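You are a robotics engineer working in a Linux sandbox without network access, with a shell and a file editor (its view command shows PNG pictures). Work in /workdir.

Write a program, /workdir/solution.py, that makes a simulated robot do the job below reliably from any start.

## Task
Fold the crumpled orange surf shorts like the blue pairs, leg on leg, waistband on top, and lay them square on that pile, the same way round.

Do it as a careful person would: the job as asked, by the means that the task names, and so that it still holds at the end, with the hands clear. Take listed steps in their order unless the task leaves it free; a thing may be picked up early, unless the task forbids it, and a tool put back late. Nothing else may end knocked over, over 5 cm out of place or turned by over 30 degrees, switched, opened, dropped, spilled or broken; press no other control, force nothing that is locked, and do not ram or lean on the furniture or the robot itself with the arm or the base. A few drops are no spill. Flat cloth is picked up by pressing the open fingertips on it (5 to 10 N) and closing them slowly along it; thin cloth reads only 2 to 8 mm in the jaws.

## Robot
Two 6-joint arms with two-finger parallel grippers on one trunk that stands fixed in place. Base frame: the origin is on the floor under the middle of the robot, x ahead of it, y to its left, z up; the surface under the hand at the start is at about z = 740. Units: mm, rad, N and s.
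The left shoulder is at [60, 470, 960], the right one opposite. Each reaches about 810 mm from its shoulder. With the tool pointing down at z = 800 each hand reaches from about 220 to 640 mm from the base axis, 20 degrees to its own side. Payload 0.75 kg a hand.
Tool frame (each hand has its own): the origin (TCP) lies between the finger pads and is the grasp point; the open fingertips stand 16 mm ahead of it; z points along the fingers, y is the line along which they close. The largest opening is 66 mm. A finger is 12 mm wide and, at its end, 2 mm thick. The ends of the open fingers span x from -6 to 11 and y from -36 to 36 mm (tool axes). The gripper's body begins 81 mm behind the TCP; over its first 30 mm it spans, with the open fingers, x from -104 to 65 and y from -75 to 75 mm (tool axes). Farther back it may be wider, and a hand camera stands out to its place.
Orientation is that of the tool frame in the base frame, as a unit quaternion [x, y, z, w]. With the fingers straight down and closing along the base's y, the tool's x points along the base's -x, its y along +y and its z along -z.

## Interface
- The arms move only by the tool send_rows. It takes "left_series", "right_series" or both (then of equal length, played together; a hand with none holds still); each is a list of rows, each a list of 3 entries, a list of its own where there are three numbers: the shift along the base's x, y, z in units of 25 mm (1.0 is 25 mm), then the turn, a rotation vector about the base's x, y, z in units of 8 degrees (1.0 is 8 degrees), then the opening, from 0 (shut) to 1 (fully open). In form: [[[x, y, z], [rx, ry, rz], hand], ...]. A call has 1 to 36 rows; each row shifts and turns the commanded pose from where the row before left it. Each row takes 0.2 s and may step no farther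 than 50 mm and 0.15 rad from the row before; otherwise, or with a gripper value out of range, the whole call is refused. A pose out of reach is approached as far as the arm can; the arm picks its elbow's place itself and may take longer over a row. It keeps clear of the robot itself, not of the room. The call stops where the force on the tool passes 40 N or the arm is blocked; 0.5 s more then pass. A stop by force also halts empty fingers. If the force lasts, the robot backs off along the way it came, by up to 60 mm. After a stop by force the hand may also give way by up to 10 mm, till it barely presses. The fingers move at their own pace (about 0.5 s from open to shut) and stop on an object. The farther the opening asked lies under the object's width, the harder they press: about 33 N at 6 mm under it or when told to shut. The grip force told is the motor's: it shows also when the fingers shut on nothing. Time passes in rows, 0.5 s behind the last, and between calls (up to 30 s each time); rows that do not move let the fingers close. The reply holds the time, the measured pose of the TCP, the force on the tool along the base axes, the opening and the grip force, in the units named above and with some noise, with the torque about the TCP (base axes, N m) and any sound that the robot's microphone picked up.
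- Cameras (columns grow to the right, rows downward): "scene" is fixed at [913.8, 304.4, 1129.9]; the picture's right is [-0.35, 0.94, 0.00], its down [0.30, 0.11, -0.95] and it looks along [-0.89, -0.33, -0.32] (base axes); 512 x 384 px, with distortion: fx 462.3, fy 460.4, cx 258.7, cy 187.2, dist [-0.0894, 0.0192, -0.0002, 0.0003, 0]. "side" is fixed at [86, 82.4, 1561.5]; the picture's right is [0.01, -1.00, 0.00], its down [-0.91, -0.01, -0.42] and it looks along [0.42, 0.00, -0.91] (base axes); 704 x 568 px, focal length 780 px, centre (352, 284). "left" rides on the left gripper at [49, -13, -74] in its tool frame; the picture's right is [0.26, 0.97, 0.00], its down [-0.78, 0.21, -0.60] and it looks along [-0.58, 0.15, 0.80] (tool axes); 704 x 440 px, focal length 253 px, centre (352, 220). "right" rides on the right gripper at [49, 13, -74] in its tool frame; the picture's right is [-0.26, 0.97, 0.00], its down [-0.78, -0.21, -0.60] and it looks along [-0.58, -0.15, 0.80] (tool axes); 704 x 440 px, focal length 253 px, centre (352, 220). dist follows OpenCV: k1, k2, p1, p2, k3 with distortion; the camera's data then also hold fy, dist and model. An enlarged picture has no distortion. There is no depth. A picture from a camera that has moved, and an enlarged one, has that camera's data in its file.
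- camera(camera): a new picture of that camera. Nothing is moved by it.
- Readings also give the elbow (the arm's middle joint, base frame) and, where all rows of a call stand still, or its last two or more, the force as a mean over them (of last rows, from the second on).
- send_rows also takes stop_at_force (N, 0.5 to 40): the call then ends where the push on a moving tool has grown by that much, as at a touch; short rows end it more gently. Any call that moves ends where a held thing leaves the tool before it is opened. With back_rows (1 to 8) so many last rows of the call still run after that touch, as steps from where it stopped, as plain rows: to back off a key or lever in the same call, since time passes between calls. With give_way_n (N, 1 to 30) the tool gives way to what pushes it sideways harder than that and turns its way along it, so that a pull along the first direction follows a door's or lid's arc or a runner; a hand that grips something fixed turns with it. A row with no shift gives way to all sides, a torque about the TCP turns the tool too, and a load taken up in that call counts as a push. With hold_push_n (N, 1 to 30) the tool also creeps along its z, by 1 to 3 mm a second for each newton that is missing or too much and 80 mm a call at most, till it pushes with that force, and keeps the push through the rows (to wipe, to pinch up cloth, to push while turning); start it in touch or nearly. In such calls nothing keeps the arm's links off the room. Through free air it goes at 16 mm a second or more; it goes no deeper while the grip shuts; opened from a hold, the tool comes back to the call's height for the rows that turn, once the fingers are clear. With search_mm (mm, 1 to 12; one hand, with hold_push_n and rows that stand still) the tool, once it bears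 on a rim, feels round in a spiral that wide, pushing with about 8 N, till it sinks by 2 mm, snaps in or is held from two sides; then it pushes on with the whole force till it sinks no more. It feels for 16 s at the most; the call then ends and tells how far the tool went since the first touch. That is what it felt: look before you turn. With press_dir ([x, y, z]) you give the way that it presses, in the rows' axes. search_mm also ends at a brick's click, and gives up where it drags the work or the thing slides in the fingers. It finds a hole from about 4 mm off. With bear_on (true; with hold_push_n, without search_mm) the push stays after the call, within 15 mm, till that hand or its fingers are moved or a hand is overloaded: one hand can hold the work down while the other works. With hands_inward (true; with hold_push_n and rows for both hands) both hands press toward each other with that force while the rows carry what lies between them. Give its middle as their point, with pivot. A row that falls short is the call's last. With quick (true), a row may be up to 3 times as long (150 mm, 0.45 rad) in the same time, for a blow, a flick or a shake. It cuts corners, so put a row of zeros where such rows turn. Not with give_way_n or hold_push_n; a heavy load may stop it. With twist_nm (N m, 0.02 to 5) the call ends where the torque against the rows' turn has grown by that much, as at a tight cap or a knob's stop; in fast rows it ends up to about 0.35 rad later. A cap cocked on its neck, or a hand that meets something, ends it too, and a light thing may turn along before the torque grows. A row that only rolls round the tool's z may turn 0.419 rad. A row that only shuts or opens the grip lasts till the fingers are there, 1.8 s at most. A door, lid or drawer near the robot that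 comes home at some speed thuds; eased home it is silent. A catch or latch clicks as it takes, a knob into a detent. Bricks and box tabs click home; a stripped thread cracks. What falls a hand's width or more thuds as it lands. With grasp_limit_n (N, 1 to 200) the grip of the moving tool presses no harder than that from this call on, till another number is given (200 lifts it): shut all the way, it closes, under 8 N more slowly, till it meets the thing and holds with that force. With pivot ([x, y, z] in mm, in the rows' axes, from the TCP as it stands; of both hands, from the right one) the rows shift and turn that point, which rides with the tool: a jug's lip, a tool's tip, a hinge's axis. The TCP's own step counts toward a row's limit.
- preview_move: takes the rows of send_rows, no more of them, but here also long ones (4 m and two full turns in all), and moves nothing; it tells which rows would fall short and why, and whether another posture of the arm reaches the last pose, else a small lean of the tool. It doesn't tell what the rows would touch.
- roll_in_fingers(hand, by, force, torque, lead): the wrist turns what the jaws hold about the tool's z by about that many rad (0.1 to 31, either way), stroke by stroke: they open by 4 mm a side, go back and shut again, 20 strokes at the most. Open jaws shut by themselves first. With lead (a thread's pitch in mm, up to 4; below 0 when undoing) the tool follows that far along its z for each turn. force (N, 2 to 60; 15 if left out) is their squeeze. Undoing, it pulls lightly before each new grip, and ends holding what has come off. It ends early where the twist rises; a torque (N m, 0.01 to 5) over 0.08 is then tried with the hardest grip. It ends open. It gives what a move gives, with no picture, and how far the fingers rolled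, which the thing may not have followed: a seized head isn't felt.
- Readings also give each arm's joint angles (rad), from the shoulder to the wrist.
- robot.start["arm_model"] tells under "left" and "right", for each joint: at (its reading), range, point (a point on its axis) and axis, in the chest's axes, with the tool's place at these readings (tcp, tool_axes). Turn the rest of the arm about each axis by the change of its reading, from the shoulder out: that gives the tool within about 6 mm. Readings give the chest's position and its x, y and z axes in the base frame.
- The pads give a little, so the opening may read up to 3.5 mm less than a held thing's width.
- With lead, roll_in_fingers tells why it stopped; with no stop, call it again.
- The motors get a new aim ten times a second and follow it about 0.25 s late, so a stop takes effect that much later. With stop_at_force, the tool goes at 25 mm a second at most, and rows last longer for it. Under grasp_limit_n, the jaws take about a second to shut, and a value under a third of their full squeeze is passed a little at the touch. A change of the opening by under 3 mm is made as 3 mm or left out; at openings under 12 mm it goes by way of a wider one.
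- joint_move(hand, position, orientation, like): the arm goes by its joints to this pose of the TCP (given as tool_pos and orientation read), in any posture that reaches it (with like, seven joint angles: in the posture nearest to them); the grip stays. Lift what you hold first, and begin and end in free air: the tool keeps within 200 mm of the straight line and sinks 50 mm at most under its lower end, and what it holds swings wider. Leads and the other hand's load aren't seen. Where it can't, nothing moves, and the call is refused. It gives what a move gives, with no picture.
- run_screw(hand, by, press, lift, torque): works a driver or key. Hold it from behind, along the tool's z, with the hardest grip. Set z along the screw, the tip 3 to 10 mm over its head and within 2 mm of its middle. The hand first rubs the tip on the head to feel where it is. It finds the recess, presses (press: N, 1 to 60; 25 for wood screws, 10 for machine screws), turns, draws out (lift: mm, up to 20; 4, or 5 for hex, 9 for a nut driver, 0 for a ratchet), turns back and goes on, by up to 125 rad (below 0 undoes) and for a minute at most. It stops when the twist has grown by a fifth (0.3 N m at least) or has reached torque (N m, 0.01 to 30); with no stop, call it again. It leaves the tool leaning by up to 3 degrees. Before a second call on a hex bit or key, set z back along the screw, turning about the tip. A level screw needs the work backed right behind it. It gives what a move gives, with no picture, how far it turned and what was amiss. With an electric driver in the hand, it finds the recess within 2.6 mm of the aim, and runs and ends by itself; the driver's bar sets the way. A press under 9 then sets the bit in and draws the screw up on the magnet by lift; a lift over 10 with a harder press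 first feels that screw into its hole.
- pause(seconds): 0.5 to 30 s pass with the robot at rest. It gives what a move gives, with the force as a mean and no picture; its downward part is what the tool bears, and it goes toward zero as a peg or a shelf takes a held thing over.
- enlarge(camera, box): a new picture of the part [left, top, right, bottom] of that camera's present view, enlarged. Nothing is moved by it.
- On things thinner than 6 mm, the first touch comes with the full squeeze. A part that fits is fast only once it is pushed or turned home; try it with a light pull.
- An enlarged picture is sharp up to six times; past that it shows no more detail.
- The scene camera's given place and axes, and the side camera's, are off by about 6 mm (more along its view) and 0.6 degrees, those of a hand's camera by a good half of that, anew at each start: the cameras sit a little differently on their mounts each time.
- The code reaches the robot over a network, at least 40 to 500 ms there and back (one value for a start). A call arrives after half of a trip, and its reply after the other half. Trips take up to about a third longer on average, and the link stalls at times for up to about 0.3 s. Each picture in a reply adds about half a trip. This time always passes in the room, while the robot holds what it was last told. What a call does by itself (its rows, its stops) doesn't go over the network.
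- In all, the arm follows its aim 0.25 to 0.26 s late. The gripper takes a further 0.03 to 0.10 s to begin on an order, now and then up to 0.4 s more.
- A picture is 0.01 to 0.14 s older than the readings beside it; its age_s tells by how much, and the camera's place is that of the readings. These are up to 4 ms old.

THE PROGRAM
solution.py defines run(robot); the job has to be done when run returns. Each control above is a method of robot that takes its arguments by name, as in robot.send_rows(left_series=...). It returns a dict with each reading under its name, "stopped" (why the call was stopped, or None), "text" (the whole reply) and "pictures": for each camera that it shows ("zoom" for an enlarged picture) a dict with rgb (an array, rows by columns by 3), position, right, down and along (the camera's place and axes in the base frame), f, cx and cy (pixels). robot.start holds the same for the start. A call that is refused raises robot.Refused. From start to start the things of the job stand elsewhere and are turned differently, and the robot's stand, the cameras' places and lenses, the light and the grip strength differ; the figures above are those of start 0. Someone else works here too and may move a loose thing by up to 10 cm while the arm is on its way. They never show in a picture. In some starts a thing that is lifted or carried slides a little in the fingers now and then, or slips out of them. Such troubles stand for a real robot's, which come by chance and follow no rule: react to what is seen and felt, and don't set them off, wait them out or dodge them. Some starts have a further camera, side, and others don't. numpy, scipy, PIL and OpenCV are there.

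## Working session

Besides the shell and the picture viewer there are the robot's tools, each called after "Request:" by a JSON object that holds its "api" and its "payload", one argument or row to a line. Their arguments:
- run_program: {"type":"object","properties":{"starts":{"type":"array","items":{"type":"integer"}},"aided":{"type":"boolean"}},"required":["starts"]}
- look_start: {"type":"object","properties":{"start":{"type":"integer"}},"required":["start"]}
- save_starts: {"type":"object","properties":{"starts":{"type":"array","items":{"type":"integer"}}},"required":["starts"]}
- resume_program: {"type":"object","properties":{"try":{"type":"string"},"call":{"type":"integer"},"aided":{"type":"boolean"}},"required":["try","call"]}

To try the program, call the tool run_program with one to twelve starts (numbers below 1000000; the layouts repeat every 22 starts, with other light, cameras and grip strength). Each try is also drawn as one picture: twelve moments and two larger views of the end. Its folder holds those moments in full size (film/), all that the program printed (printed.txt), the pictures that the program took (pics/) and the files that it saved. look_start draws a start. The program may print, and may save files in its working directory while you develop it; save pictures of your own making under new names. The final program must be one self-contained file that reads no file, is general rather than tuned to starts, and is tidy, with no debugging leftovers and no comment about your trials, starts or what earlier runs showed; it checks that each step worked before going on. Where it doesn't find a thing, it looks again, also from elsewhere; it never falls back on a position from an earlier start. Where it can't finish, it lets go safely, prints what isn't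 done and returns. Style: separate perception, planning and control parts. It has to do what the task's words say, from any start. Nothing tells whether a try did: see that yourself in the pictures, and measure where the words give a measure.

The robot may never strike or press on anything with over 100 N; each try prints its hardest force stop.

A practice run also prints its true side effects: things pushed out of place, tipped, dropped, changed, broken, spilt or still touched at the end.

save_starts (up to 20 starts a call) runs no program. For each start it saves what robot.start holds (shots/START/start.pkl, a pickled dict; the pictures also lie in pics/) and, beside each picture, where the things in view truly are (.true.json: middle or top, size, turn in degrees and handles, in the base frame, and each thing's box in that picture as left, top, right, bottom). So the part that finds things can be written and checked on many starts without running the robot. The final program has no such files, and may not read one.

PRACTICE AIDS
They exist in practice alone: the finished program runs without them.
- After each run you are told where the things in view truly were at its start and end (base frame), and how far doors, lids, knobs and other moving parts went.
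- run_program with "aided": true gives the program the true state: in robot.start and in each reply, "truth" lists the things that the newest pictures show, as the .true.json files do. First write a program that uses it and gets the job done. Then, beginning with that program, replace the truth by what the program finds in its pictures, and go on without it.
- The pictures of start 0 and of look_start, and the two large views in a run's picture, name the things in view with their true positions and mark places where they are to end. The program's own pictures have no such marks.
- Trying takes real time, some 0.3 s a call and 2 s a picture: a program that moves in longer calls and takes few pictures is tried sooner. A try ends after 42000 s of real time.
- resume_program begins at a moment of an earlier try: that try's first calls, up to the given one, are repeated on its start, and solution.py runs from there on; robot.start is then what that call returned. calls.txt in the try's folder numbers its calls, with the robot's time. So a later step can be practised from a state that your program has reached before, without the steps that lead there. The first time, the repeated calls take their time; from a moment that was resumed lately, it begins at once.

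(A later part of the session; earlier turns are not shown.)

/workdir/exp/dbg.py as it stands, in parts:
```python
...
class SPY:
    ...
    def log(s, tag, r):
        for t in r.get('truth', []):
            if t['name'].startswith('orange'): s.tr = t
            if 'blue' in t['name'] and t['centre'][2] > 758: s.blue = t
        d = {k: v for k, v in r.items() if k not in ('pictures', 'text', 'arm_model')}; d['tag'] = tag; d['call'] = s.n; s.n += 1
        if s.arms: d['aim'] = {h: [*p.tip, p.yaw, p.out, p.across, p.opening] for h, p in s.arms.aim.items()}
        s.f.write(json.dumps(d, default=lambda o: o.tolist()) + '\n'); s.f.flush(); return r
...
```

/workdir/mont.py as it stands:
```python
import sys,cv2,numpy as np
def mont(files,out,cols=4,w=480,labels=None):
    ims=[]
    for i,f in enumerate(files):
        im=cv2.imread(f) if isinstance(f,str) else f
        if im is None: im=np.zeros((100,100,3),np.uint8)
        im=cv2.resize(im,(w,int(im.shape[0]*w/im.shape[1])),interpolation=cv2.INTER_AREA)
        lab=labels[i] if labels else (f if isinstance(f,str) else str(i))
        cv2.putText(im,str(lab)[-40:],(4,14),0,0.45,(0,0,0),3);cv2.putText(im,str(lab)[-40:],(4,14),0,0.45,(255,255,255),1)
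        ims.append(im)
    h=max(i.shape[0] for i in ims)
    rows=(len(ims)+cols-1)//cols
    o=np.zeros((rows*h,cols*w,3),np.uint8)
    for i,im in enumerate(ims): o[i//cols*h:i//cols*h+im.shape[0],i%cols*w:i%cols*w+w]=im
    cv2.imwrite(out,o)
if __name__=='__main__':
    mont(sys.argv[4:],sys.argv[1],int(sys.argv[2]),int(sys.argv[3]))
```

```bash
cd /workdir && cat > lg2.py <<'EOF'
"""lg2.py RUN start from to"""
import sys,json,numpy as np
from scipy.spatial.transform import Rotation as Rot
def tip(d,h): return np.array(d[h+'_tool_pos'])+16*Rot.from_quat(d[h+'_orientation']).as_matrix()[:,2]
I=lambda v:' '.join('%.0f'%x for x in v)
last=None
for l in open(f'runs/{sys.argv[1]}_start{sys.argv[2]}/log.jsonl'):
    d=json.loads(l); i=d['call']
    if not int(sys.argv[3])<=i<=int(sys.argv[4]): continue
    s=f"{i} {d['tag']} {d.get('time','')}"; show=False
    if 'left_tool_pos' in d and 'aim' in d:
        show=True
        for h in('left','right'): s+=f" | {I(tip(d,h))} aim {I(d['aim'][h][:6])} o{d[h+'_opening']} F {I(d[h+'_force'])}"
    t=[x for x in d.get('truth',[]) if x['name'].startswith('orange')]
    if t and t[0]['own_corners']+[t[0]['neck']]!=last: t=t[0]; last=t['own_corners']+[t['neck']]; show=True; s+=' || '+', '.join(n+' '+I(p) for n,p in zip(['O0','O1','W2','W3','N'],last))+' top %.0f'%t['top_z']
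    if show: print(s)
EOF
python lg2.py 013 0 13 21; python lg2.py 013 7 13 21; python lg2.py 013 12 13 21;  python lg2.py 013 16 13 21; python - <<'EOF'
from tools import *
ims=[];labs=[]
for s in (7,0,12,16,2,4,14,19,21,9):
    R=f'runs/013_start{s}'
    f=sorted(glob.glob(R+'/pics/*left.png'))[3]; ims.append(cv2.imread(f)[:300,150:550]); labs.append(f'{s} '+f[-12:])
    F=sorted(glob.glob(R+'/film/*.png')); t=[float(f.split('_')[-1][:-5]) for f in F]; print(s,t)
mont(ims,'tmp/m2.png',5,360,labs)
EOF
```

```text
13 cam right  || O0 492 92 741, O1 467 214 741, W2 479 158 753, W3 531 136 741, N 446 265 773 top 825
14 move 13.2 | 453 347 857 aim 453 346 854 -10 13 -38 o65.9 F 2 -0 2 | 320 94 834 aim 322 102 835 13 14 0 o65.9 F -4 -9 0
17 move 15.4 | 438 299 803 aim 444 296 801 -10 13 -38 o65.9 F -5 0 2 | 313 72 774 aim 315 80 775 13 5 -5 o65.9 F -4 -10 1
20 move 18.9 | 436 252 761 aim 442 248 765 -10 13 -38 o0.0 F -2 1 -0 | 316 76 741 aim 312 84 739 13 4 -5 o5.3 F -1 -5 7 || O0 492 92 741, O1 467 214 741, W2 479 158 753, W3 531 136 741, N 445 256 756 top 821
21 move 25.9 | 317 220 762 aim 316 219 757 -10 8 -12 o0.0 F 1 0 2 | 318 -184 760 aim 316 -179 757 85 0 0 o3.8 F 4 3 -2 || O0 460 -198 747, O1 440 -209 743, W2 595 -208 743, W3 728 -174 753, N 687 -71 741 top 808
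13 cam right  || O0 536 -14 741, O1 515 108 741, W2 525 51 753, W3 576 28 741, N 496 160 773 top 825
14 move 13.1 | 481 185 849 aim 489 181 850 -7 16 -25 o66.0 F -6 3 0 | 372 -43 836 aim 367 -40 828 16 0 -0 o66.0 F 1 1 2
17 move 15.3 | 488 172 797 aim 495 167 797 -7 15 -26 o66.0 F -6 2 1 | 367 -20 780 aim 366 -16 775 16 0 -0 o66.0 F 2 2 2
20 move 18.7 | 501 140 758 aim 503 133 761 -7 15 -26 o6.4 F -4 4 2 | 355 -15 742 aim 353 -10 739 16 0 -0 o5.8 F -2 -6 3 || O0 535 -13 741, O1 519 100 741, W2 526 47 752, W3 577 25 741, N 509 146 755 top 810
21 move 25.9 | 327 213 762 aim 329 219 757 -10 8 -13 o3.6 F 3 -7 -1 | 324 -171 759 aim 329 -179 757 85 0 0 o5.5 F 4 9 -3 || O0 478 -204 742, O1 490 3 747, W2 395 129 742, W3 507 219 765, N 339 217 766 top 794
13 cam right  || O0 534 -34 741, O1 529 90 741, W2 532 32 753, W3 580 2 741, N 517 144 773 top 825
14 move 14.2 | 550 140 843 aim 553 139 846 -20 6 -19 o66.0 F -5 4 -0 | 404 -23 833 aim 402 -22 828 3 0 -0 o66.0 F 1 1 1
17 move 16.5 | 513 139 791 aim 515 135 793 -20 6 -19 o66.0 F -4 2 1 | 368 -12 779 aim 366 -9 775 3 0 -0 o66.0 F 2 0 2 || O0 534 -34 741, O1 529 90 741, W2 532 33 753, W3 580 2 741, N 515 144 769 top 823
20 move 20.2 | 508 116 756 aim 511 116 757 -20 6 -19 o8.7 F 2 -1 6 | 355 -3 741 aim 351 -0 739 3 0 -0 o6.0 F 4 6 5 || O0 533 -33 741, O1 531 86 741, W2 535 33 751, W3 580 1 741, N 515 130 783 top 802
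21 move 27.6 | 331 202 765 aim 333 219 757 -10 8 -13 o8.1 F 3 -14 0 | 327 -162 762 aim 333 -179 757 85 0 0 o5.5 F 4 16 -2 || O0 510 -196 742, O1 463 6 748, W2 389 139 741, W3 475 231 766, N 333 214 794 top 796
13 cam right  || O0 507 70 741, O1 468 187 741, W2 487 133 753, W3 541 117 741, N 441 236 773 top 825
14 move 11.5 | 462 268 853 aim 466 267 850 -3 15 -26 o65.9 F -4 -0 1 | 365 38 827 aim 366 44 828 20 4 -0 o65.9 F -6 -11 -1
17 move 13.1 | 440 249 799 aim 445 246 797 -3 15 -26 o65.9 F -4 2 2 | 341 40 780 aim 338 43 775 20 0 -0 o65.9 F 1 1 2
20 move 16.1 | 443 216 760 aim 447 213 761 -3 15 -26 o2.7 F -2 2 1 | 327 41 739 aim 324 45 739 20 0 -0 o8.3 F 1 1 3 || O0 506 71 741, O1 469 185 741, W2 486 131 754, W3 541 116 741, N 444 217 762 top 809
21 move 23.0 | 327 220 759 aim 326 219 757 -10 8 -13 o2.5 F 3 -2 -1 | 327 -181 760 aim 326 -179 757 85 0 0 o5.5 F 5 4 -0 || O0 517 -220 763, O1 513 -212 742, W2 488 187 741, W3 502 185 750, N 328 223 762 top 795
7 [0.0, 0.0, 5.0, 5.0, 11.0, 11.0, 16.0, 16.0, 26.0, 26.0, 30.0, 30.0]
0 [0.0, 0.0, 5.0, 5.0, 10.0, 10.0, 15.0, 15.0, 26.0, 26.0, 30.0, 30.0]
12 [0.0, 0.0, 5.0, 5.0, 12.0, 12.0, 17.0, 17.0, 28.0, 28.0, 32.0, 32.0]
16 [0.0, 6.0, 6.0, 12.0, 23.0, 30.0, 30.0, 40.0, 40.0, 46.0, 46.0, 50.0]
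2 [0.0, 5.0, 5.0, 11.0, 16.0, 16.0, 24.0, 24.0, 31.0, 36.0, 36.0, 37.0]
4 [0.0, 6.0, 6.0, 11.0, 11.0, 17.0, 17.0, 23.0, 23.0, 31.0, 31.0, 35.0]
14 [0.0, 0.0, 5.0, 5.0, 11.0, 11.0, 16.0, 16.0, 26.0, 26.0, 30.0, 30.0]
19 [0.0, 0.0, 6.0, 6.0, 11.0, 11.0, 20.0, 20.0, 26.0, 26.0, 27.0, 27.0]
21 [0.0, 6.0, 12.0, 12.0, 25.0, 31.0, 36.0, 42.0, 42.0, 42.0, 48.0, 50.0]
9 [0.0, 0.0, 5.0, 5.0, 12.0, 12.0, 17.0, 17.0, 27.0, 27.0, 31.0, 31.0]
```

View /workdir/tmp/m2.png

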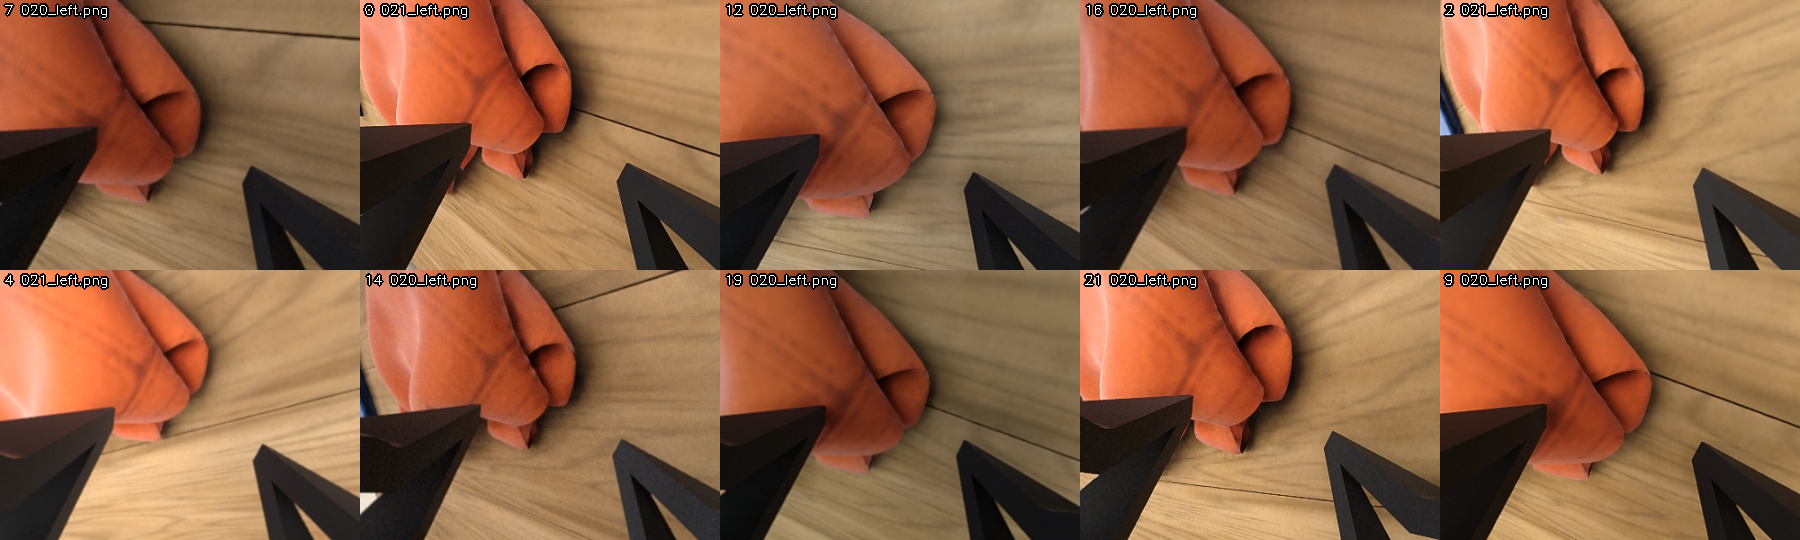

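```bash
cd /workdir; ls; cat src/a_base.py src/b_perception.py
```

```text
dry.py
dry2.py
dry3.py
dry4.py
endv.py
exp
lastside.py
lg.py
lg2.py
mk.py
mk2.py
mont.py
pics
rs.py
runs
seq.py
shots
solution.py
src
start0
tmp
tools.py
"""Fold the orange surf shorts leg on leg, then across, and lay them on the blue pile.

1. The left hand takes the middle of the waistband and the right hand both inner hems. Lifted
   so, the shorts fall leg on leg, and they are drawn out flat on the table.
2. Both hands take them across the hips, and lay them on the pile, legs first.
3. The right hand squares what the camera shows to be off the pile's edges.

Lengths are in mm and angles in degrees, in the base frame.
"""
import re
from dataclasses import dataclass, field, replace
from typing import Callable

import cv2
import numpy as np
from scipy.spatial.transform import Rotation

LEFT, RIGHT = "left", "right"
HANDS = (LEFT, RIGHT)
SHOULDER = {LEFT: np.array([60.0, 470, 960]), RIGHT: np.array([60.0, -470, 960])}
TABLE = 740.0
TIP = 16.0  # from the TCP to the fingertips
WRIST = 215.7  # from the wrist to the fingertips
UP = np.array([0.0, 0, 1])


class Failed(Exception):
    """A step did not work; the message says what is not done."""


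def heading(angle):
    return np.array([np.cos(np.radians(angle)), np.sin(np.radians(angle)), 0.0])


def angle_of(vector):
    return float(np.degrees(np.arctan2(vector[1], vector[0])))


def wrap(angle, centre=0.0):
    return (angle - centre + 180) % 360 - 180 + centre


def at_height(point, z):
    return np.array([point[0], point[1], z], float)


def flat_distance(a, b):
    return float(np.hypot(a[0] - b[0], a[1] - b[1]))


# ---------------------------------------------------------------------------- perception

# The open fingertips in the left camera's picture (the right one's is its mirror image): the
# corner's usual pixel, its depth, the outline around it and a pixel that closes the outline.
FINGERTIPS = (
    ((270, 146), 92.7, [(-28, 3), (0, 0), (-1, 24), (-14, 46)], (-70, 70)),
    ((436, 187), 103.0, [(28, 20), (0, 0), (-11, 20), (-7, 42)], (60, 90)),
)


class View:
    """A hand camera's picture. shift and turn put right where the camera is said to be."""

    def __init__(self, picture, shift=np.zeros(3), turn=np.eye(3)):
        axes = np.array([picture[name] for name in ("right", "down", "along")], float)
        self.rgb = np.asarray(picture["rgb"])
        self.position = np.array(picture["position"]) + shift @ axes
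        self.axes = axes @ turn.T
        self.focal = picture["f"]
        self.centre = np.array([picture["cx"], picture["cy"]]) - 0.5

    def pixels(self, points):
        local = (np.asarray(points) - self.position) @ self.axes.T
        return self.centre + self.focal * local[..., :2] / np.maximum(local[..., 2:], 1)

    def points(self, pixels, z):
        """Where the rays through these pixels meet the level z."""
        rays = np.c_[(pixels - self.centre) / self.focal, np.ones(len(pixels))] @ self.axes
        return self.position + rays * (z - self.position[2]) / np.minimum(rays[:, 2:], -0.05)

    def turn_onto(self, seen, true):
        """The turn of the camera that brings the points as seen onto their true places."""
        rays = [np.asarray(points) - self.position for points in (true, seen)]
        rays = [ray / np.linalg.norm(ray, axis=1, keepdims=True) for ray in rays]
        return Rotation.align_vectors(*rays)[0].as_matrix()


def mount_shift(hand, pictures):
    """How far a hand's camera sits off its mount, in its own axes, told by the fingertips."""
    light = np.log(np.max([np.asarray(p["rgb"]).max(axis=2) for p in pictures], axis=0) + 25.0)
    light = light.astype(np.float32)[:, ::1 if hand == LEFT else -1]
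    focal, centre = pictures[0]["f"], np.array([pictures[0]["cx"], pictures[0]["cy"]])
    rows, sides = [], []
    for (u, v), depth, line, closing in FINGERTIPS:
        inside, band = np.zeros((2, 121, 121), np.uint8)
        cv2.fillPoly(inside, [np.array(line + [closing]) + 60], 1)
        cv2.polylines(band, [np.array(line) + 60], False, 1, 6)
        bright, dark = band * (1 - inside), band * inside
        kernel = (bright / bright.sum() - dark / dark.sum()).astype(np.float32)
        score = cv2.matchTemplate(light[v - 88:v + 89, u - 88:u + 89].copy(), kernel, cv2.TM_CCORR)
        offset = np.array(np.unravel_index(score.argmax(), score.shape))[::-1] - 28
        slope = ((u, v) + offset - centre) / focal
        rows += [[1, 0, -slope[0]], [0, 1, -slope[1]]]
        sides += list(-offset * depth / focal)
    shift = np.linalg.lstsq(np.array(rows), np.array(sides), rcond=None)[0]
    return shift * [1 if hand == LEFT else -1, 1, 1]


def channels(rgb):
    return np.moveaxis(cv2.GaussianBlur(rgb, (3, 3), 0).astype(np.float32) + 1, 2, 0)


def orange(rgb):
    """Pixels much redder than the wood; sunlit cloth, whose red is clipped, looks paler."""
    red, green, blue = channels(rgb)
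    ratio = green / red
    wood = ratio[(ratio > 0.62) & (ratio < 0.95) & (red > 80) & (blue < 0.9 * green)]
    limit = 0.77 * (np.median(wood) if wood.size > 1000 else 0.75)
    return (ratio < limit + 0.1 * np.clip((red - 240) / 15, 0, 1)) & (red > 75)


def blue(rgb):
    red, green, blue_ = channels(rgb)
    return (blue_ > 1.45 * red) & (blue_ > 1.15 * green) & (blue_ > 45)


def outline(view, colour, around, radius):
    """The outline, at the height of `around`, of the patch of that colour that lies there."""
    mask = cv2.morphologyEx(colour(view.rgb).astype(np.uint8), cv2.MORPH_OPEN, np.ones((3, 3)))
    labels = cv2.connectedComponents(mask, connectivity=4)[1]
    grid = np.mgrid[-1:1:41j, -1:1:41j, 0:0:1j].reshape(3, -1).T
    u, v = view.pixels(around + radius * grid[np.linalg.norm(grid, axis=1) < 1]).astype(int).T
    within = (u >= 0) & (u < mask.shape[1]) & (v >= 0) & (v < mask.shape[0])
    votes = np.bincount(labels[v[within], u[within]], minlength=2)[1:]
    if votes.max() < 15:
        return None
    patch = (labels == 1 + votes.argmax()).astype(np.uint8)
    rim = max(cv2.findContours(patch, cv2.RETR_EXTERNAL, cv2.CHAIN_APPROX_NONE)[0], key=len)
    return view.points(rim[:, 0].astype(float), around[2])


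def rim_near(view, colour, around, radius):
    """The part of that outline within the radius, or None."""
    rim = outline(view, colour, around, radius)
    if rim is None:
        return None
    rim = rim[np.linalg.norm(rim - around, axis=1) < radius]
    return rim if len(rim) > 15 else None


def corner(rim, first, second):
    """Where the outline's tangents that face these two headings meet."""
    normals = np.array([heading(first)[:2], heading(second)[:2]])
    return at_height(np.linalg.solve(normals, (rim[:, :2] @ normals.T).max(axis=0)), rim[0, 2])


def farthest(rim, angle):
    return rim[np.argmax(rim @ heading(angle))]


def area(rim):
    return cv2.contourArea(rim[:, :2].astype(np.float32))


@dataclass(frozen=True)
class Landmark:
    """A corner of a coloured thing: the headings that its two sides face, and its height."""

    colour: Callable
    faces: tuple
    z: float

    def on(self, rim, turn):
        return corner(rim, self.faces[0] + turn, self.faces[1] + turn)

    def overall(self, view, around, radius, turn):
        rim = outline(view, self.colour, at_height(around, self.z), radius)
        return None if rim is None else self.on(rim, turn)

    def close_up(self, view, guess, turn):
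        """The corner near the guess; the search follows it a little way."""
        for _ in range(3):
            rim = rim_near(view, self.colour, at_height(guess, self.z), 70)
            if rim is None:
                return None
            guess = self.on(rim, turn)
        return guess


WAIST_TIP = Landmark(orange, (60, 120), 761)
HEM_TIPS = Landmark(orange, (160, 210), 751)
PILE_NEAR = Landmark(blue, (90, 180), 764)
PILE_FAR = Landmark(blue, (0, 90), 770)


@dataclass(frozen=True)
class Heap:
    """The crumpled shorts: the waistband points to the left and the hems to the robot."""

    waist: np.ndarray
    hems: np.ndarray

    @property
    def turn(self):
        return angle_of(self.waist - self.hems) - 53


def find_heap(view, around):
    rims = [outline(view, orange, at_height(around, mark.z), 200) for mark in (WAIST_TIP, HEM_TIPS)]
    if any(rim is None for rim in rims) or not 30e3 < area(rims[0]) < 110e3:
        return None
    turn = 0.0
    for _ in range(4):
        heap = Heap(WAIST_TIP.on(rims[0], turn), HEM_TIPS.on(rims[1], turn))
        turn = heap.turn
    return heap


@dataclass(frozen=True)
class Pile:
    """The pile by the two ends of its left edge, the leg-on-leg fold."""

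    near: np.ndarray
    far: np.ndarray

    @property
    def turn(self):
        return angle_of(self.far - self.near)

    @property
    def length(self):
        return flat_distance(self.near, self.far)

    def place(self, along, across, z):
        """The point that far along the left edge and that far to the right of it."""
        return at_height(self.near + along * heading(self.turn) + across * heading(self.turn - 90), z)

    def measure(self, points):
        return (points - self.near) @ np.array([heading(self.turn), heading(self.turn - 90)]).T


def find_pile(view, around):
    rims = [outline(view, blue, at_height(around, mark.z), 220) for mark in (PILE_NEAR, PILE_FAR)]
    if any(rim is None for rim in rims) or area(rims[0]) < 35e3:
        return None
    turn = 0.0
    for _ in range(4):
        pile = Pile(PILE_NEAR.on(rims[0], turn), PILE_FAR.on(rims[1], turn))
        turn = pile.turn
    return pile
```

```bash
cd /workdir; cat src/c_planning.py src/d_control.py exp/j1.py exp/dbg.py mk2.py
```

```text
# ------------------------------------------------------------------------------ planning

STRETCH = 590.0  # how far an arm is stretched at the most; 605 is its end


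@dataclass(frozen=True)
class Pose:
    """A hand's fingertips. At yaw 0 the fingers close along y. They lean from straight down
    by `out` away from the shoulder and by `across` to the left of that."""

    hand: str
    tip: np.ndarray
    yaw: float
    out: float = 0.0
    across: float = 0.0
    opening: float = 1.0

    @property
    def bearing(self):
        return angle_of(self.tip - SHOULDER[self.hand])

    @property
    def axes(self):
        lean = self.out * heading(self.bearing - 90) + self.across * heading(self.bearing)
        turn = Rotation.from_rotvec(np.radians(lean)) * Rotation.from_rotvec(np.radians(self.yaw * UP))
        return turn.as_matrix() * [-1, 1, -1]

    def but(self, **changes):
        return replace(self, **changes)

    def moved(self, shift, **changes):
        return replace(self, tip=self.tip + shift, **changes)

    def leaning(self, toward, by):
        out, across, _ = by * heading(toward - self.bearing)
        return self.but(out=out, across=across)

    def pointing_at(self, point):
        way = point - self.tip
        return self.leaning(angle_of(way), np.degrees(np.arctan2(np.hypot(*way[:2]), -way[2])))

    def stretch(self, out):
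        """The wrist's distance from the shoulder; low down, the shoulder's stop adds to it."""
        x, y, z = self.tip - SHOULDER[self.hand]
        lean = np.radians(np.hypot(out, self.across))
        per_degree = np.radians(1) * np.sinc(lean / np.pi) * WRIST
        r = np.hypot(np.hypot(x, y) - per_degree * out, per_degree * self.across)
        z = z + WRIST * np.cos(lean)
        return np.maximum(np.hypot(r, z), np.where(z < 60, np.hypot(r - 302.3, z - 46.8) + 296, 0))

    def in_reach(self, limit=STRETCH):
        """This pose, leaning out no more than the arm needs to get there."""
        if self.stretch(self.out) <= limit:
            return self
        outs = np.arange(self.out, 125, 0.25)
        stretches = self.stretch(outs)
        return self.but(out=outs[np.argmax(stretches <= max(limit, stretches.min() + 2))])

    def reachable(self, limit=STRETCH):
        return self.stretch(np.arange(self.out, 125)).min() <= limit

    def level(self):
        """This pose with both fingertips at one height; the yaw gives way to the reach."""
        off = wrap(2 * (self.yaw - self.bearing)) / 2
        for give in np.linspace(0, off, 12):
            for lean in range(0, 53, 2):
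                pose = self.but(yaw=self.yaw - give).leaning(self.bearing + off - give, lean)
                if pose.stretch(pose.out) <= STRETCH:
                    return pose
        return pose

    def toward(self, other, share):
        names = ("tip", "yaw", "out", "across", "opening")
        return self.but(**{name: (1 - share) * getattr(self, name) + share * getattr(other, name)
                           for name in names})


def pose_from_reading(reading, last):
    """The pose that the hand reads; the yaw's count of turns and the opening are from `last`."""
    axes = Rotation.from_quat(reading[last.hand + "_orientation"]).as_matrix()
    tip = np.array(reading[last.hand + "_tool_pos"]) + TIP * axes[:, 2]
    pose = last.but(tip=tip, yaw=0.0).pointing_at(tip + axes[:, 2])
    x, y, _ = pose.axes.T @ axes[:, 0]
    return pose.but(yaw=wrap(-np.degrees(np.arctan2(y, x)), last.yaw))


def row_between(start, end):
    a, b = start.axes, end.axes
    shift = end.tip - start.tip - TIP * (b[:, 2] - a[:, 2])
    turn = np.degrees(Rotation.from_matrix(b @ a.T).as_rotvec())
    return [(shift / 25).tolist(), (turn / 8).tolist(), float(np.clip(end.opening, 0, 1))]


def steps_between(starts, ends, count, pace):
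    """At least `count` steps for each hand, none longer than `pace` plain rows."""
    while True:
        steps = {hand: [] for hand in starts}
        longest = 0.0
        for hand, last in starts.items():
            limit = max(STRETCH, last.stretch(last.out), ends[hand].stretch(ends[hand].out)) + 0.01
            for i in range(1, count + 1):
                pose = starts[hand].toward(ends[hand], i / count).in_reach(limit)
                row = row_between(last, pose)
                longest = max(longest, np.linalg.norm(row[0]) / 1.98, np.linalg.norm(row[1]) / 1.06)
                steps[hand].append((pose, row))
                last = pose
        if longest <= pace:
            return steps
        count = max(count + 1, int(count * longest / pace))


@dataclass
class Grasp:
    """Where the fingers start to close, the way in to there, and how the hand shifts as they
    close. `correct` makes a better grasp from a close view, or None if it shows no cloth."""

    pose: Pose
    way_in: np.ndarray
    rake: np.ndarray = field(default_factory=lambda: np.zeros(3))
    correct: Callable = None

    def hover(self, height):
        return self.pose.moved(-self.way_in / abs(self.way_in[2]) * height).in_reach()

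    def closing(self, share, rise=0.0):
        return self.pose.moved(self.rake * share + rise * UP, opening=self.pose.opening * (1 - share))


def slanted(pose):
    """A way in along the fingers and a little sideways, which keeps the cloth in view."""
    return pose.axes[:, 2] + 0.3 * pose.axes[:, 0] - 0.3 * UP


def both_hands(middle, across, distance, left, right, tilt=0.0):
    """The two hands `distance` apart; `across` is the heading from the right to the left one."""
    half = distance / 2 * (heading(across) * np.cos(np.radians(tilt)) + UP * np.sin(np.radians(tilt)))
    return left.but(tip=middle + half, opening=0), right.but(tip=middle - half, opening=0)


# ------------------------------------------------------------------------------- control


class Arms:
    """Moves the hands through poses and keeps track of where they are commanded to be."""

    def __init__(self, robot):
        self.robot = robot
        self.reading = robot.start
        self.aim = {hand: pose_from_reading(robot.start, Pose(hand, UP, 0.0)) for hand in HANDS}
        self.mount = {hand: np.zeros(3) for hand in HANDS}

    def opening(self, hand):
        return self.reading[hand + "_opening"]

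    def tip(self, hand):
        return pose_from_reading(self.reading, self.aim[hand]).tip

    def picture(self, hand):
        return self.robot.camera(camera=hand)["pictures"][hand]

    def look(self, hand, turn=np.eye(3)):
        return View(self.picture(hand), self.mount[hand], turn)

    def move(self, *legs, quick=False):
        """Each leg is a least number of rows and the poses at its end. False if it was stopped."""
        legs = list(legs)
        for _ in range(len(legs) + 2):
            steps, owners = self._plan(legs, 2 if quick else 1)
            ended = self._play(steps, quick)
            if ended is None:
                return True
            stop = self.reading["stopped"]
            if stop and "left the tool" not in stop:
                return False
            legs = legs[owners[ended] + (not stop):]
            if not legs:
                return True
        return False

    def _plan(self, legs, pace):
        now = {pose.hand: self.aim[pose.hand] for leg in legs for pose in leg[1:]}
        steps, owners = {hand: [] for hand in now}, []
        for number, (count, *poses) in enumerate(legs):
            ends = {**now, **{pose.hand: pose.in_reach(STRETCH + 6) for pose in poses}}
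            for hand, more in steps_between(now, ends, count, pace).items():
                steps[hand] += more
            owners += [number] * len(more)
            now = {hand: steps[hand][-1][0] for hand in now}
        return steps, owners

    def _play(self, steps, quick):
        """Sends the steps; returns the one at which the robot ended early, or None."""
        for first in range(0, len(next(iter(steps.values()))), 36):
            part = {hand: some[first:first + 36] for hand, some in steps.items()}
            series = {hand + "_series": [row for _, row in some] for hand, some in part.items()}
            self.reading = self.robot.send_rows(quick=quick, **series)
            notes = [str(note) for name, note in self.reading.items()
                     if note and (name == "stopped" or "out of reach" in name)]
            if notes:
                number = re.search(r"row (\d+)", " ".join(notes))
                row = min([int(number.group(1)) if number else 1] + [len(s) for s in part.values()]) - 1
                for hand, some in part.items():
                    self.aim[hand] = pose_from_reading(self.reading, some[row][0])
                return first + row
            self.aim.update({hand: some[-1][0] for hand, some in part.items()})
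        return None

    def close_in(self, grasps, heights=(95, 42)):
        """Comes down to the grasps in stages and corrects them by what the hands' cameras see."""
        safe = [g.hover(heights[0] + 50) for g in grasps]
        self.move((1, *safe), (1, *[g.hover(heights[0]) for g in grasps]), quick=True)
        stage = 0
        for _ in range(5):
            better = [g.correct(self.look(g.pose.hand)) for g in grasps]
            if any(g is None for g in better):
                return None
            change = max(flat_distance(a.pose.tip, b.pose.tip) for a, b in zip(grasps, better))
            grasps = better
            if stage == 1 and change < 12:
                return grasps
            stage = 0 if change > 50 else 1
            self.move((1, *[g.hover(heights[stage] + 45) for g in grasps]),
                      (2, *[g.hover(heights[stage]) for g in grasps]))
        return None

    def pinch(self, grasps):
        """From a hover: down, and slowly shut. What the arms trail by is made up for."""
        grasps = [replace(g, pose=g.pose.moved(np.clip(
            self.aim[g.pose.hand].tip - self.tip(g.pose.hand), -8, 8) * [1, 1, 0])) for g in grasps]
        shutting = [(0.25, 2), (0.5, 0), (0.75, 2), (1, 0), (1, 2), (1, 6)]
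        return self.move((2, *[g.hover(12) for g in grasps]), (2, *[g.pose for g in grasps]),
                         *[(1, *[g.closing(*stage) for g in grasps]) for stage in shutting])

def offset(point, turn, ahead, left, z):
    return at_height(point + ahead * heading(turn) + left * heading(turn + 90), z)

def waist_grasp(tip, turn):
    tilt, y0, y1, z = V['neck']
    pose = Pose(LEFT, offset(tip, turn, 12, y0 - 280, z), turn - 8).leaning(turn - 98, tilt).in_reach()
    def correct(view):
        seen = WAIST_TIP.close_up(view, tip, turn); NOTE['waist'] = seen
        return None if seen is None else waist_grasp(seen, turn)
    return Grasp(pose, pose.axes[:, 2], (y1 - y0) * heading(turn + 90), correct)

def hems_grasp(tip, turn):
    pose = Pose(RIGHT, offset(tip, turn, 25, 2, 733), turn + 15)
    rake = np.zeros(3)
    lv = pose.level()
    if np.hypot(lv.out, lv.across) <= V['lvl'] and abs(lv.yaw - pose.yaw) < 1: pose = lv
    else:
        pose = pose.moved(heading(turn + 105) * V['rake'][0]).in_reach()
        slope = abs(pose.axes[2, 1]); rake = heading(turn + 105) * V['rake'][1] * min(1, slope / .3) - 31 * slope * UP
        pose = pose.but(out=pose.moved(rake).in_reach().out).moved((33 * slope + 1) * UP)
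    def correct(view):
        seen = HEM_TIPS.close_up(view, tip, turn); NOTE['hems'] = seen
        return None if seen is None else hems_grasp(seen, turn)
    return Grasp(pose, slanted(pose), rake, correct)

def edge_point(view, guess, facing):
    """Where the cloth's edge crosses the line through the guess along that heading."""
    rim = rim_near(view, orange, guess, 75)
    if rim is None: return None
    rim = rim[np.abs((rim - guess) @ heading(facing + 90)) < 10]
    return None if not len(rim) else guess + ((rim - guess) @ heading(facing)).max() * heading(facing)

def centre_grasp(edge):
    pose = Pose(LEFT, at_height(edge + [12, 0, 0], 731), 90, opening=.7).level()
    def correct(view):
        seen = edge_point(view, edge, 180); NOTE['C'] = seen
        return None if seen is None else centre_grasp(seen)
    return Grasp(pose, slanted(pose), correct=correct)

def hip_grasp(edge):
    pose = Pose(RIGHT, at_height(edge - [22, 0, 0], 731), 92).level(); out = heading(pose.yaw - 90)
    pose = pose.but(tip=at_height(edge - 22 * out, 731))
    def correct(view):
        seen = edge_point(view, edge, 0); NOTE['H'] = seen
        return None if seen is None else hip_grasp(seen)
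    return Grasp(pose, slanted(pose), -24 * out, correct)

TABLE_VIEW = Pose(LEFT, np.array([250., 400, 1200]), -25).pointing_at(np.array([290., 60, 760]))
def pile_view(pile):
    return Pose(RIGHT, pile.place(-95, 158, 1200), 15).pointing_at(pile.place(25, 118, 760))

class Job:
    def __init__(s, robot): s.arms = Arms(robot); s.robot = robot
    def survey(s):
        a = s.arms; guess = Pile(np.array([295., -220, 764]), np.array([573., -220, 770]))
        a.move((1, TABLE_VIEW, pile_view(guess)), quick=True)
        pics = {h: a.picture(h) for h in HANDS}
        for h in HANDS: a.mount[h] = mount_shift(h, [pics[h], s.robot.start['pictures'][h]])
        s.view = View(pics[LEFT], a.mount[LEFT]); s.heap = find_heap(s.view, np.array([450., 110, 0]))
        pile = find_pile(View(pics[RIGHT], a.mount[RIGHT]), guess.place(139, 158, 0)); found = []
        for mark, g in ((PILE_NEAR, pile.near), (PILE_FAR, pile.far)):
            for k in range(2):
                a.move((1, Pose(RIGHT, at_height(g, 830 if k else 880), 0)), quick=True); g = mark.close_up(a.look(RIGHT), g, 0 * pile.turn)
            found.append(g)
        s.pile = Pile(*found); s.over = pile_view(s.pile); a.move((1, s.over), quick=True); v = a.look(RIGHT); pile = find_pile(v, s.pile.place(139, 158, 0))
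        s.pile_turn = v.turn_onto([pile.near, pile.far], found); CHECK_PILE(s, pile)
    def leg_on_leg(s):
        a = s.arms; h = s.heap
        G = a.close_in([waist_grasp(h.waist, h.turn), hems_grasp(h.hems, h.turn)])
        s.table_turn = s.view.turn_onto([h.waist, h.hems], [NOTE['waist'], NOTE['hems']]); CHECK_HEAP(s, G)
        ok = a.pinch(G); SAY('shut')
        x0 = s.pile.near[0] + 25; y = max(20, s.pile.near[1] + 250); l, r = a.aim[LEFT], a.aim[RIGHT]
        def at(x, z, lean):
            p, q = both_hands(np.array([x0 + x, y, z]), 90, 398, Pose(LEFT, UP, -10), Pose(RIGHT, UP, 85)); return p.leaning(-100, lean), q
        a.move((4, l.moved(110 * UP), r.moved(110 * UP)), (1, *at(258, 1160, 20)), (3, *at(348, 1090, 20)), (3, *at(313, 990, 20)), (7, *at(73, 815, 20)), (4, *at(0, 757, 15))); SAY('held')
        l, r = a.aim[LEFT], a.aim[RIGHT]
        a.move((1, l.moved(2 * UP, opening=.5), r.moved(2 * UP, opening=.6)), (2, l.moved([0, 4, 8], opening=.5), r.moved(8 * UP, opening=.6)), (2, l.moved([0, 25, 80], opening=.5), r.moved(90 * UP, opening=.6)))
        a.move((1, TABLE_VIEW, Pose(RIGHT, np.array([330., -330, 980]), 60)), quick=True)
        return outline(a.look(LEFT, s.table_turn), orange, np.array([x0 + 100, y, 752]), 150)
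    def take_across(s, rim):
        a = s.arms; x0 = rim[:, 0].min(); top = rim[(rim[:, 0] > x0 + 50) & (rim[:, 0] < x0 + 140), 1].max(); k = top - V['u']
        cut = rim[np.abs(rim[:, 1] - k) < 8, 0]; C, H = np.array([cut.min(), k, 750]), np.array([cut.max(), k, 750]); CHECK_HALF(s, top, C, H)
        G = a.close_in([centre_grasp(C), hip_grasp(H)]); print('CH', NOTE['C'][0].round(), NOTE['H'][0].round(), end='; ')
        a.pinch(G); SAY('shut'); return NOTE['H'][0] - NOTE['C'][0]
    def lay(s, width):
        a = s.arms; d = width - 52; l, r = a.aim[LEFT], a.aim[RIGHT]; m = (l.tip + r.tip) / 2; yr = r.yaw - 90; gam, tau, low = V['lay']; t = s.pile.turn
        def hands(mid, phi, g=0, tilt=0, out=0): return both_hands(mid, phi, d, Pose(LEFT, UP, phi - 90), Pose(RIGHT, UP, yr + phi - 90 + g, out), tilt)
        def at(along, z, g, tilt):
            c = s.pile.place(along, 16, z)
            while not Pose(LEFT, c, 0).reachable(596): c = c + [0, 2, 0]
            return hands(c - d / 2 * (heading(90 + t) * np.cos(np.radians(tilt)) + UP * np.sin(np.radians(tilt))), 90 + t, g, tilt, 10)
        prof = [(3, 300, 1025, 1), (5, 165, 900, 1), (5, 55, 820, .3), (2, 22, 798, 0)] if not low else [(3, 320, 1000, 1), (4, 255, 880, 1), (3, 190, 840, .6), (4, 100, 818, .2), (4, 22, 798, 0)]
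        a.move((5, *hands(at_height(m, 890), 180)), (4, *hands(at_height(m + [10, -10, 0], 1065), 172)), (8, *at(345, 1075 + tau * 2, gam, tau))); SAY('hang'); TRUTH()
        a.move(*[(n, *at(x, z + tau * 2 * k, gam * min(1, 2 * k), tau * k)) for n, x, z, k in prof])
        l, r = a.aim[LEFT], a.aim[RIGHT]; print('c', l.tip[:2], end='; ')
        a.move((2, r.moved([0, -8, -10]), l.moved([0, 3, 0], opening=.35)), (2, l.moved([-15, 50, 25], opening=.35), r.moved([0, -12, -6], opening=.5)), (2, l.moved([-20, 130, 80], opening=.35), r.moved([0, -25, 60], opening=.5)))
        a.move((1, Pose(LEFT, np.array([330., 200, 1000]), 0, 20), s.over), quick=True)
    def packet(s):
        rim = outline(s.arms.look(RIGHT, s.pile_turn), orange, s.pile.place(120, 140, 782), 100); CHECK_PACKET(s, rim); return rim

def run(robot):
    job = Job(SPY(robot)); DEBUG(job); job.survey(); rim = job.leg_on_leg()
    if not GOOD_HALF(): return
    job.lay(job.take_across(rim)); job.packet()

NECK = dict(A=(30, 252, 246, 755), B=(40, 254, 246, 759), C=(20, 250, 248, 751))
LAY = [(45, 0, 0), (0, 0, 1), (0, 15, 0), (25, 12, 1)]
def variant_values(k):
    return dict(neck=NECK['ABC'[k % 3]], lvl=20, rake=[(0, 14), (6, 14)][k // 2 % 2], u=258, lay=LAY[k % 4])

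import json, time
np.set_printoptions(suppress=True, precision=0, linewidth=200)
NOTE = {}; V = {}; DBG = {}
I = lambda v: ' '.join('%.0f' % x for x in np.ravel(v))
class SPY:
    def __init__(s, robot):
        s.r = robot; s.start = robot.start; s.Refused = robot.Refused; s.f = open('log.jsonl', 'w'); s.tr = s.blue = None; s.n = 0; s.arms = None; DBG['spy'] = s; s.log('start', robot.start)
    def log(s, tag, r):
        for t in r.get('truth', []):
            if t['name'].startswith('orange'): s.tr = t
            if 'blue' in t['name'] and t['centre'][2] > 758: s.blue = t
        d = {k: v for k, v in r.items() if k not in ('pictures', 'text', 'arm_model')}; d['tag'] = tag; d['call'] = s.n; s.n += 1
        if s.arms: d['aim'] = {h: [*p.tip, p.yaw, p.out, p.across, p.opening] for h, p in s.arms.aim.items()}
        s.f.write(json.dumps(d, default=lambda o: o.tolist()) + '\n'); s.f.flush(); return r
    def send_rows(s, **k):
        r = s.r.send_rows(**k); odd = [f'{a[:24]} {str(b)[:75]}' for a, b in r.items() if a.startswith('stopped in') or 'out of reach' in a]
        if odd: print(f'!{s.n} t={r["time"]}', *odd, end='; ')
        s.pending = r; return r
    def camera(s, camera): return s.log('cam ' + camera, s.r.camera(camera=camera))
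    def enlarge(s, **k): return s.log('zoom', s.r.enlarge(**k))
def DEBUG(job):
    spy = DBG['spy']; spy.arms = job.arms; DBG['job'] = job; k = variant(spy); V.update(variant_values(k)); print('variant', k, end='; '); DBG['t0'] = spy.tr
    send = spy.send_rows
    def flush():
        if getattr(spy, 'pending', None): r, spy.pending = spy.pending, None; spy.log('move', r)
    def wrapped(**k): flush(); return send(**k)
    spy.send_rows = wrapped; play = job.arms._play
    def played(*a): r = play(*a); flush(); return r
    job.arms._play = played
def SAY(tag): a = DBG['job'].arms; print(tag, a.reading['time'], [a.opening(h) for h in HANDS], end='; ')
def TRUTH(cam='scene'): DBG['spy'].camera(cam)
def heap_frame(t):
    a = np.array(np.array(t['own_corners'])[:, :2].tolist() + [t['neck'][:2]]) @ [1, 1j]; b = np.array([[492, 92], [467, 214], [479, 158], [531, 136], [446, 265]]) @ [1, 1j]
    r = ((a - a.mean()) * np.conj(b - b.mean())).sum(); r /= abs(r)
    def inv(p): z = (p[0] + 1j * p[1] - a.mean()) / r + b.mean(); return np.array([z.real, z.imag])
    return inv, np.degrees(np.angle(r))
def true_pile():
    b = DBG['spy'].blue; c = np.array(b['centre'], float); t = b['yaw'] + 90; n = c - 139 * heading(t) + 158.5 * heading(t + 90); return Pile(n, n + 278 * heading(t))
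def CHECK_PILE(s, wide):
    if DBG['spy'].blue: p = true_pile(); print('pile err', I((s.pile.near - p.near)[:2]), ',', I((s.pile.far - p.far)[:2]), 'cam %.0f' % np.degrees(Rotation.from_matrix(s.pile_turn).magnitude()), end='; ')
def CHECK_HEAP(s, G):
    if DBG['t0']:
        inv, a = heap_frame(DBG['t0']); print('heap turn err %.0f wide' % (s.heap.turn - a), I(inv(s.heap.waist) - [428.5, 280]), ',', I(inv(s.heap.hems) - [283, 86]), 'close', I(inv(NOTE['waist']) - [428.5, 280]), ',', I(inv(NOTE['hems']) - [283, 86]), 'lean', I([G[1].pose.out, G[1].pose.across]), end='; ')
def GOOD_HALF():
    TRUTH('side' if 'side' in DBG['spy'].start['pictures'] else 'scene'); t = DBG['spy'].tr
    if not t: return True
    c = np.array(t['own_corners']); dO, dW = np.linalg.norm(c[0] - c[1]), np.linalg.norm((c[2] - c[3])[:2]); print('dO %.0f dW %.0f' % (dO, dW), end='; '); return dO < 75 and dW < 45
def CHECK_HALF(s, top, C, H):
    t = DBG['spy'].tr; print('top err %.0f' % (top - t['neck'][1]) if t else '', 'CH', I([C[0], H[0], C[1]]), end='; ')
def CHECK_PACKET(s, rim):
    t = DBG['spy'].tr; m = s.pile.measure(rim); print('\nseen', I([m[:, 0].min(), m[:, 0].max(), m[:, 1].min(), m[:, 1].max()]), end=' ')
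    if t:
        p = true_pile(); print('|', ', '.join(n + ' ' + I(p.measure(np.array(q))) for n, q in zip(['O0', 'O1', 'W2', 'W3', 'N'], t['own_corners'] + [t['neck']])), 'box', ', '.join(I(p.measure(np.array(q))) for q in t['corners']), 'top %.0f' % t['top_z'], 't', s.arms.reading['time'], end='; ')
"""mk2.py job.py starts...: builds solution.py with the experiment wrapper"""
import sys,pickle,glob
src=''.join(open(f).read() for f in sorted(glob.glob('src/[a-d]_*.py'))+sys.argv[1].split(',')+['exp/dbg.py'])
keys=[pickle.load(open(f'shots/{i}/start.pkl','rb')) for i in sys.argv[2:]]
src+=f"KEYS={[k['left_tool_pos']+k['right_tool_pos']+list(map(float,k['pictures']['scene']['position'])) for k in keys]}\ndef variant(robot): s=robot.start; return int(np.argmin(np.linalg.norm(np.array(KEYS)-(s['left_tool_pos']+s['right_tool_pos']+list(s['pictures']['scene']['position'])),axis=1)))\n"
open('solution.py','w').write(src)
```

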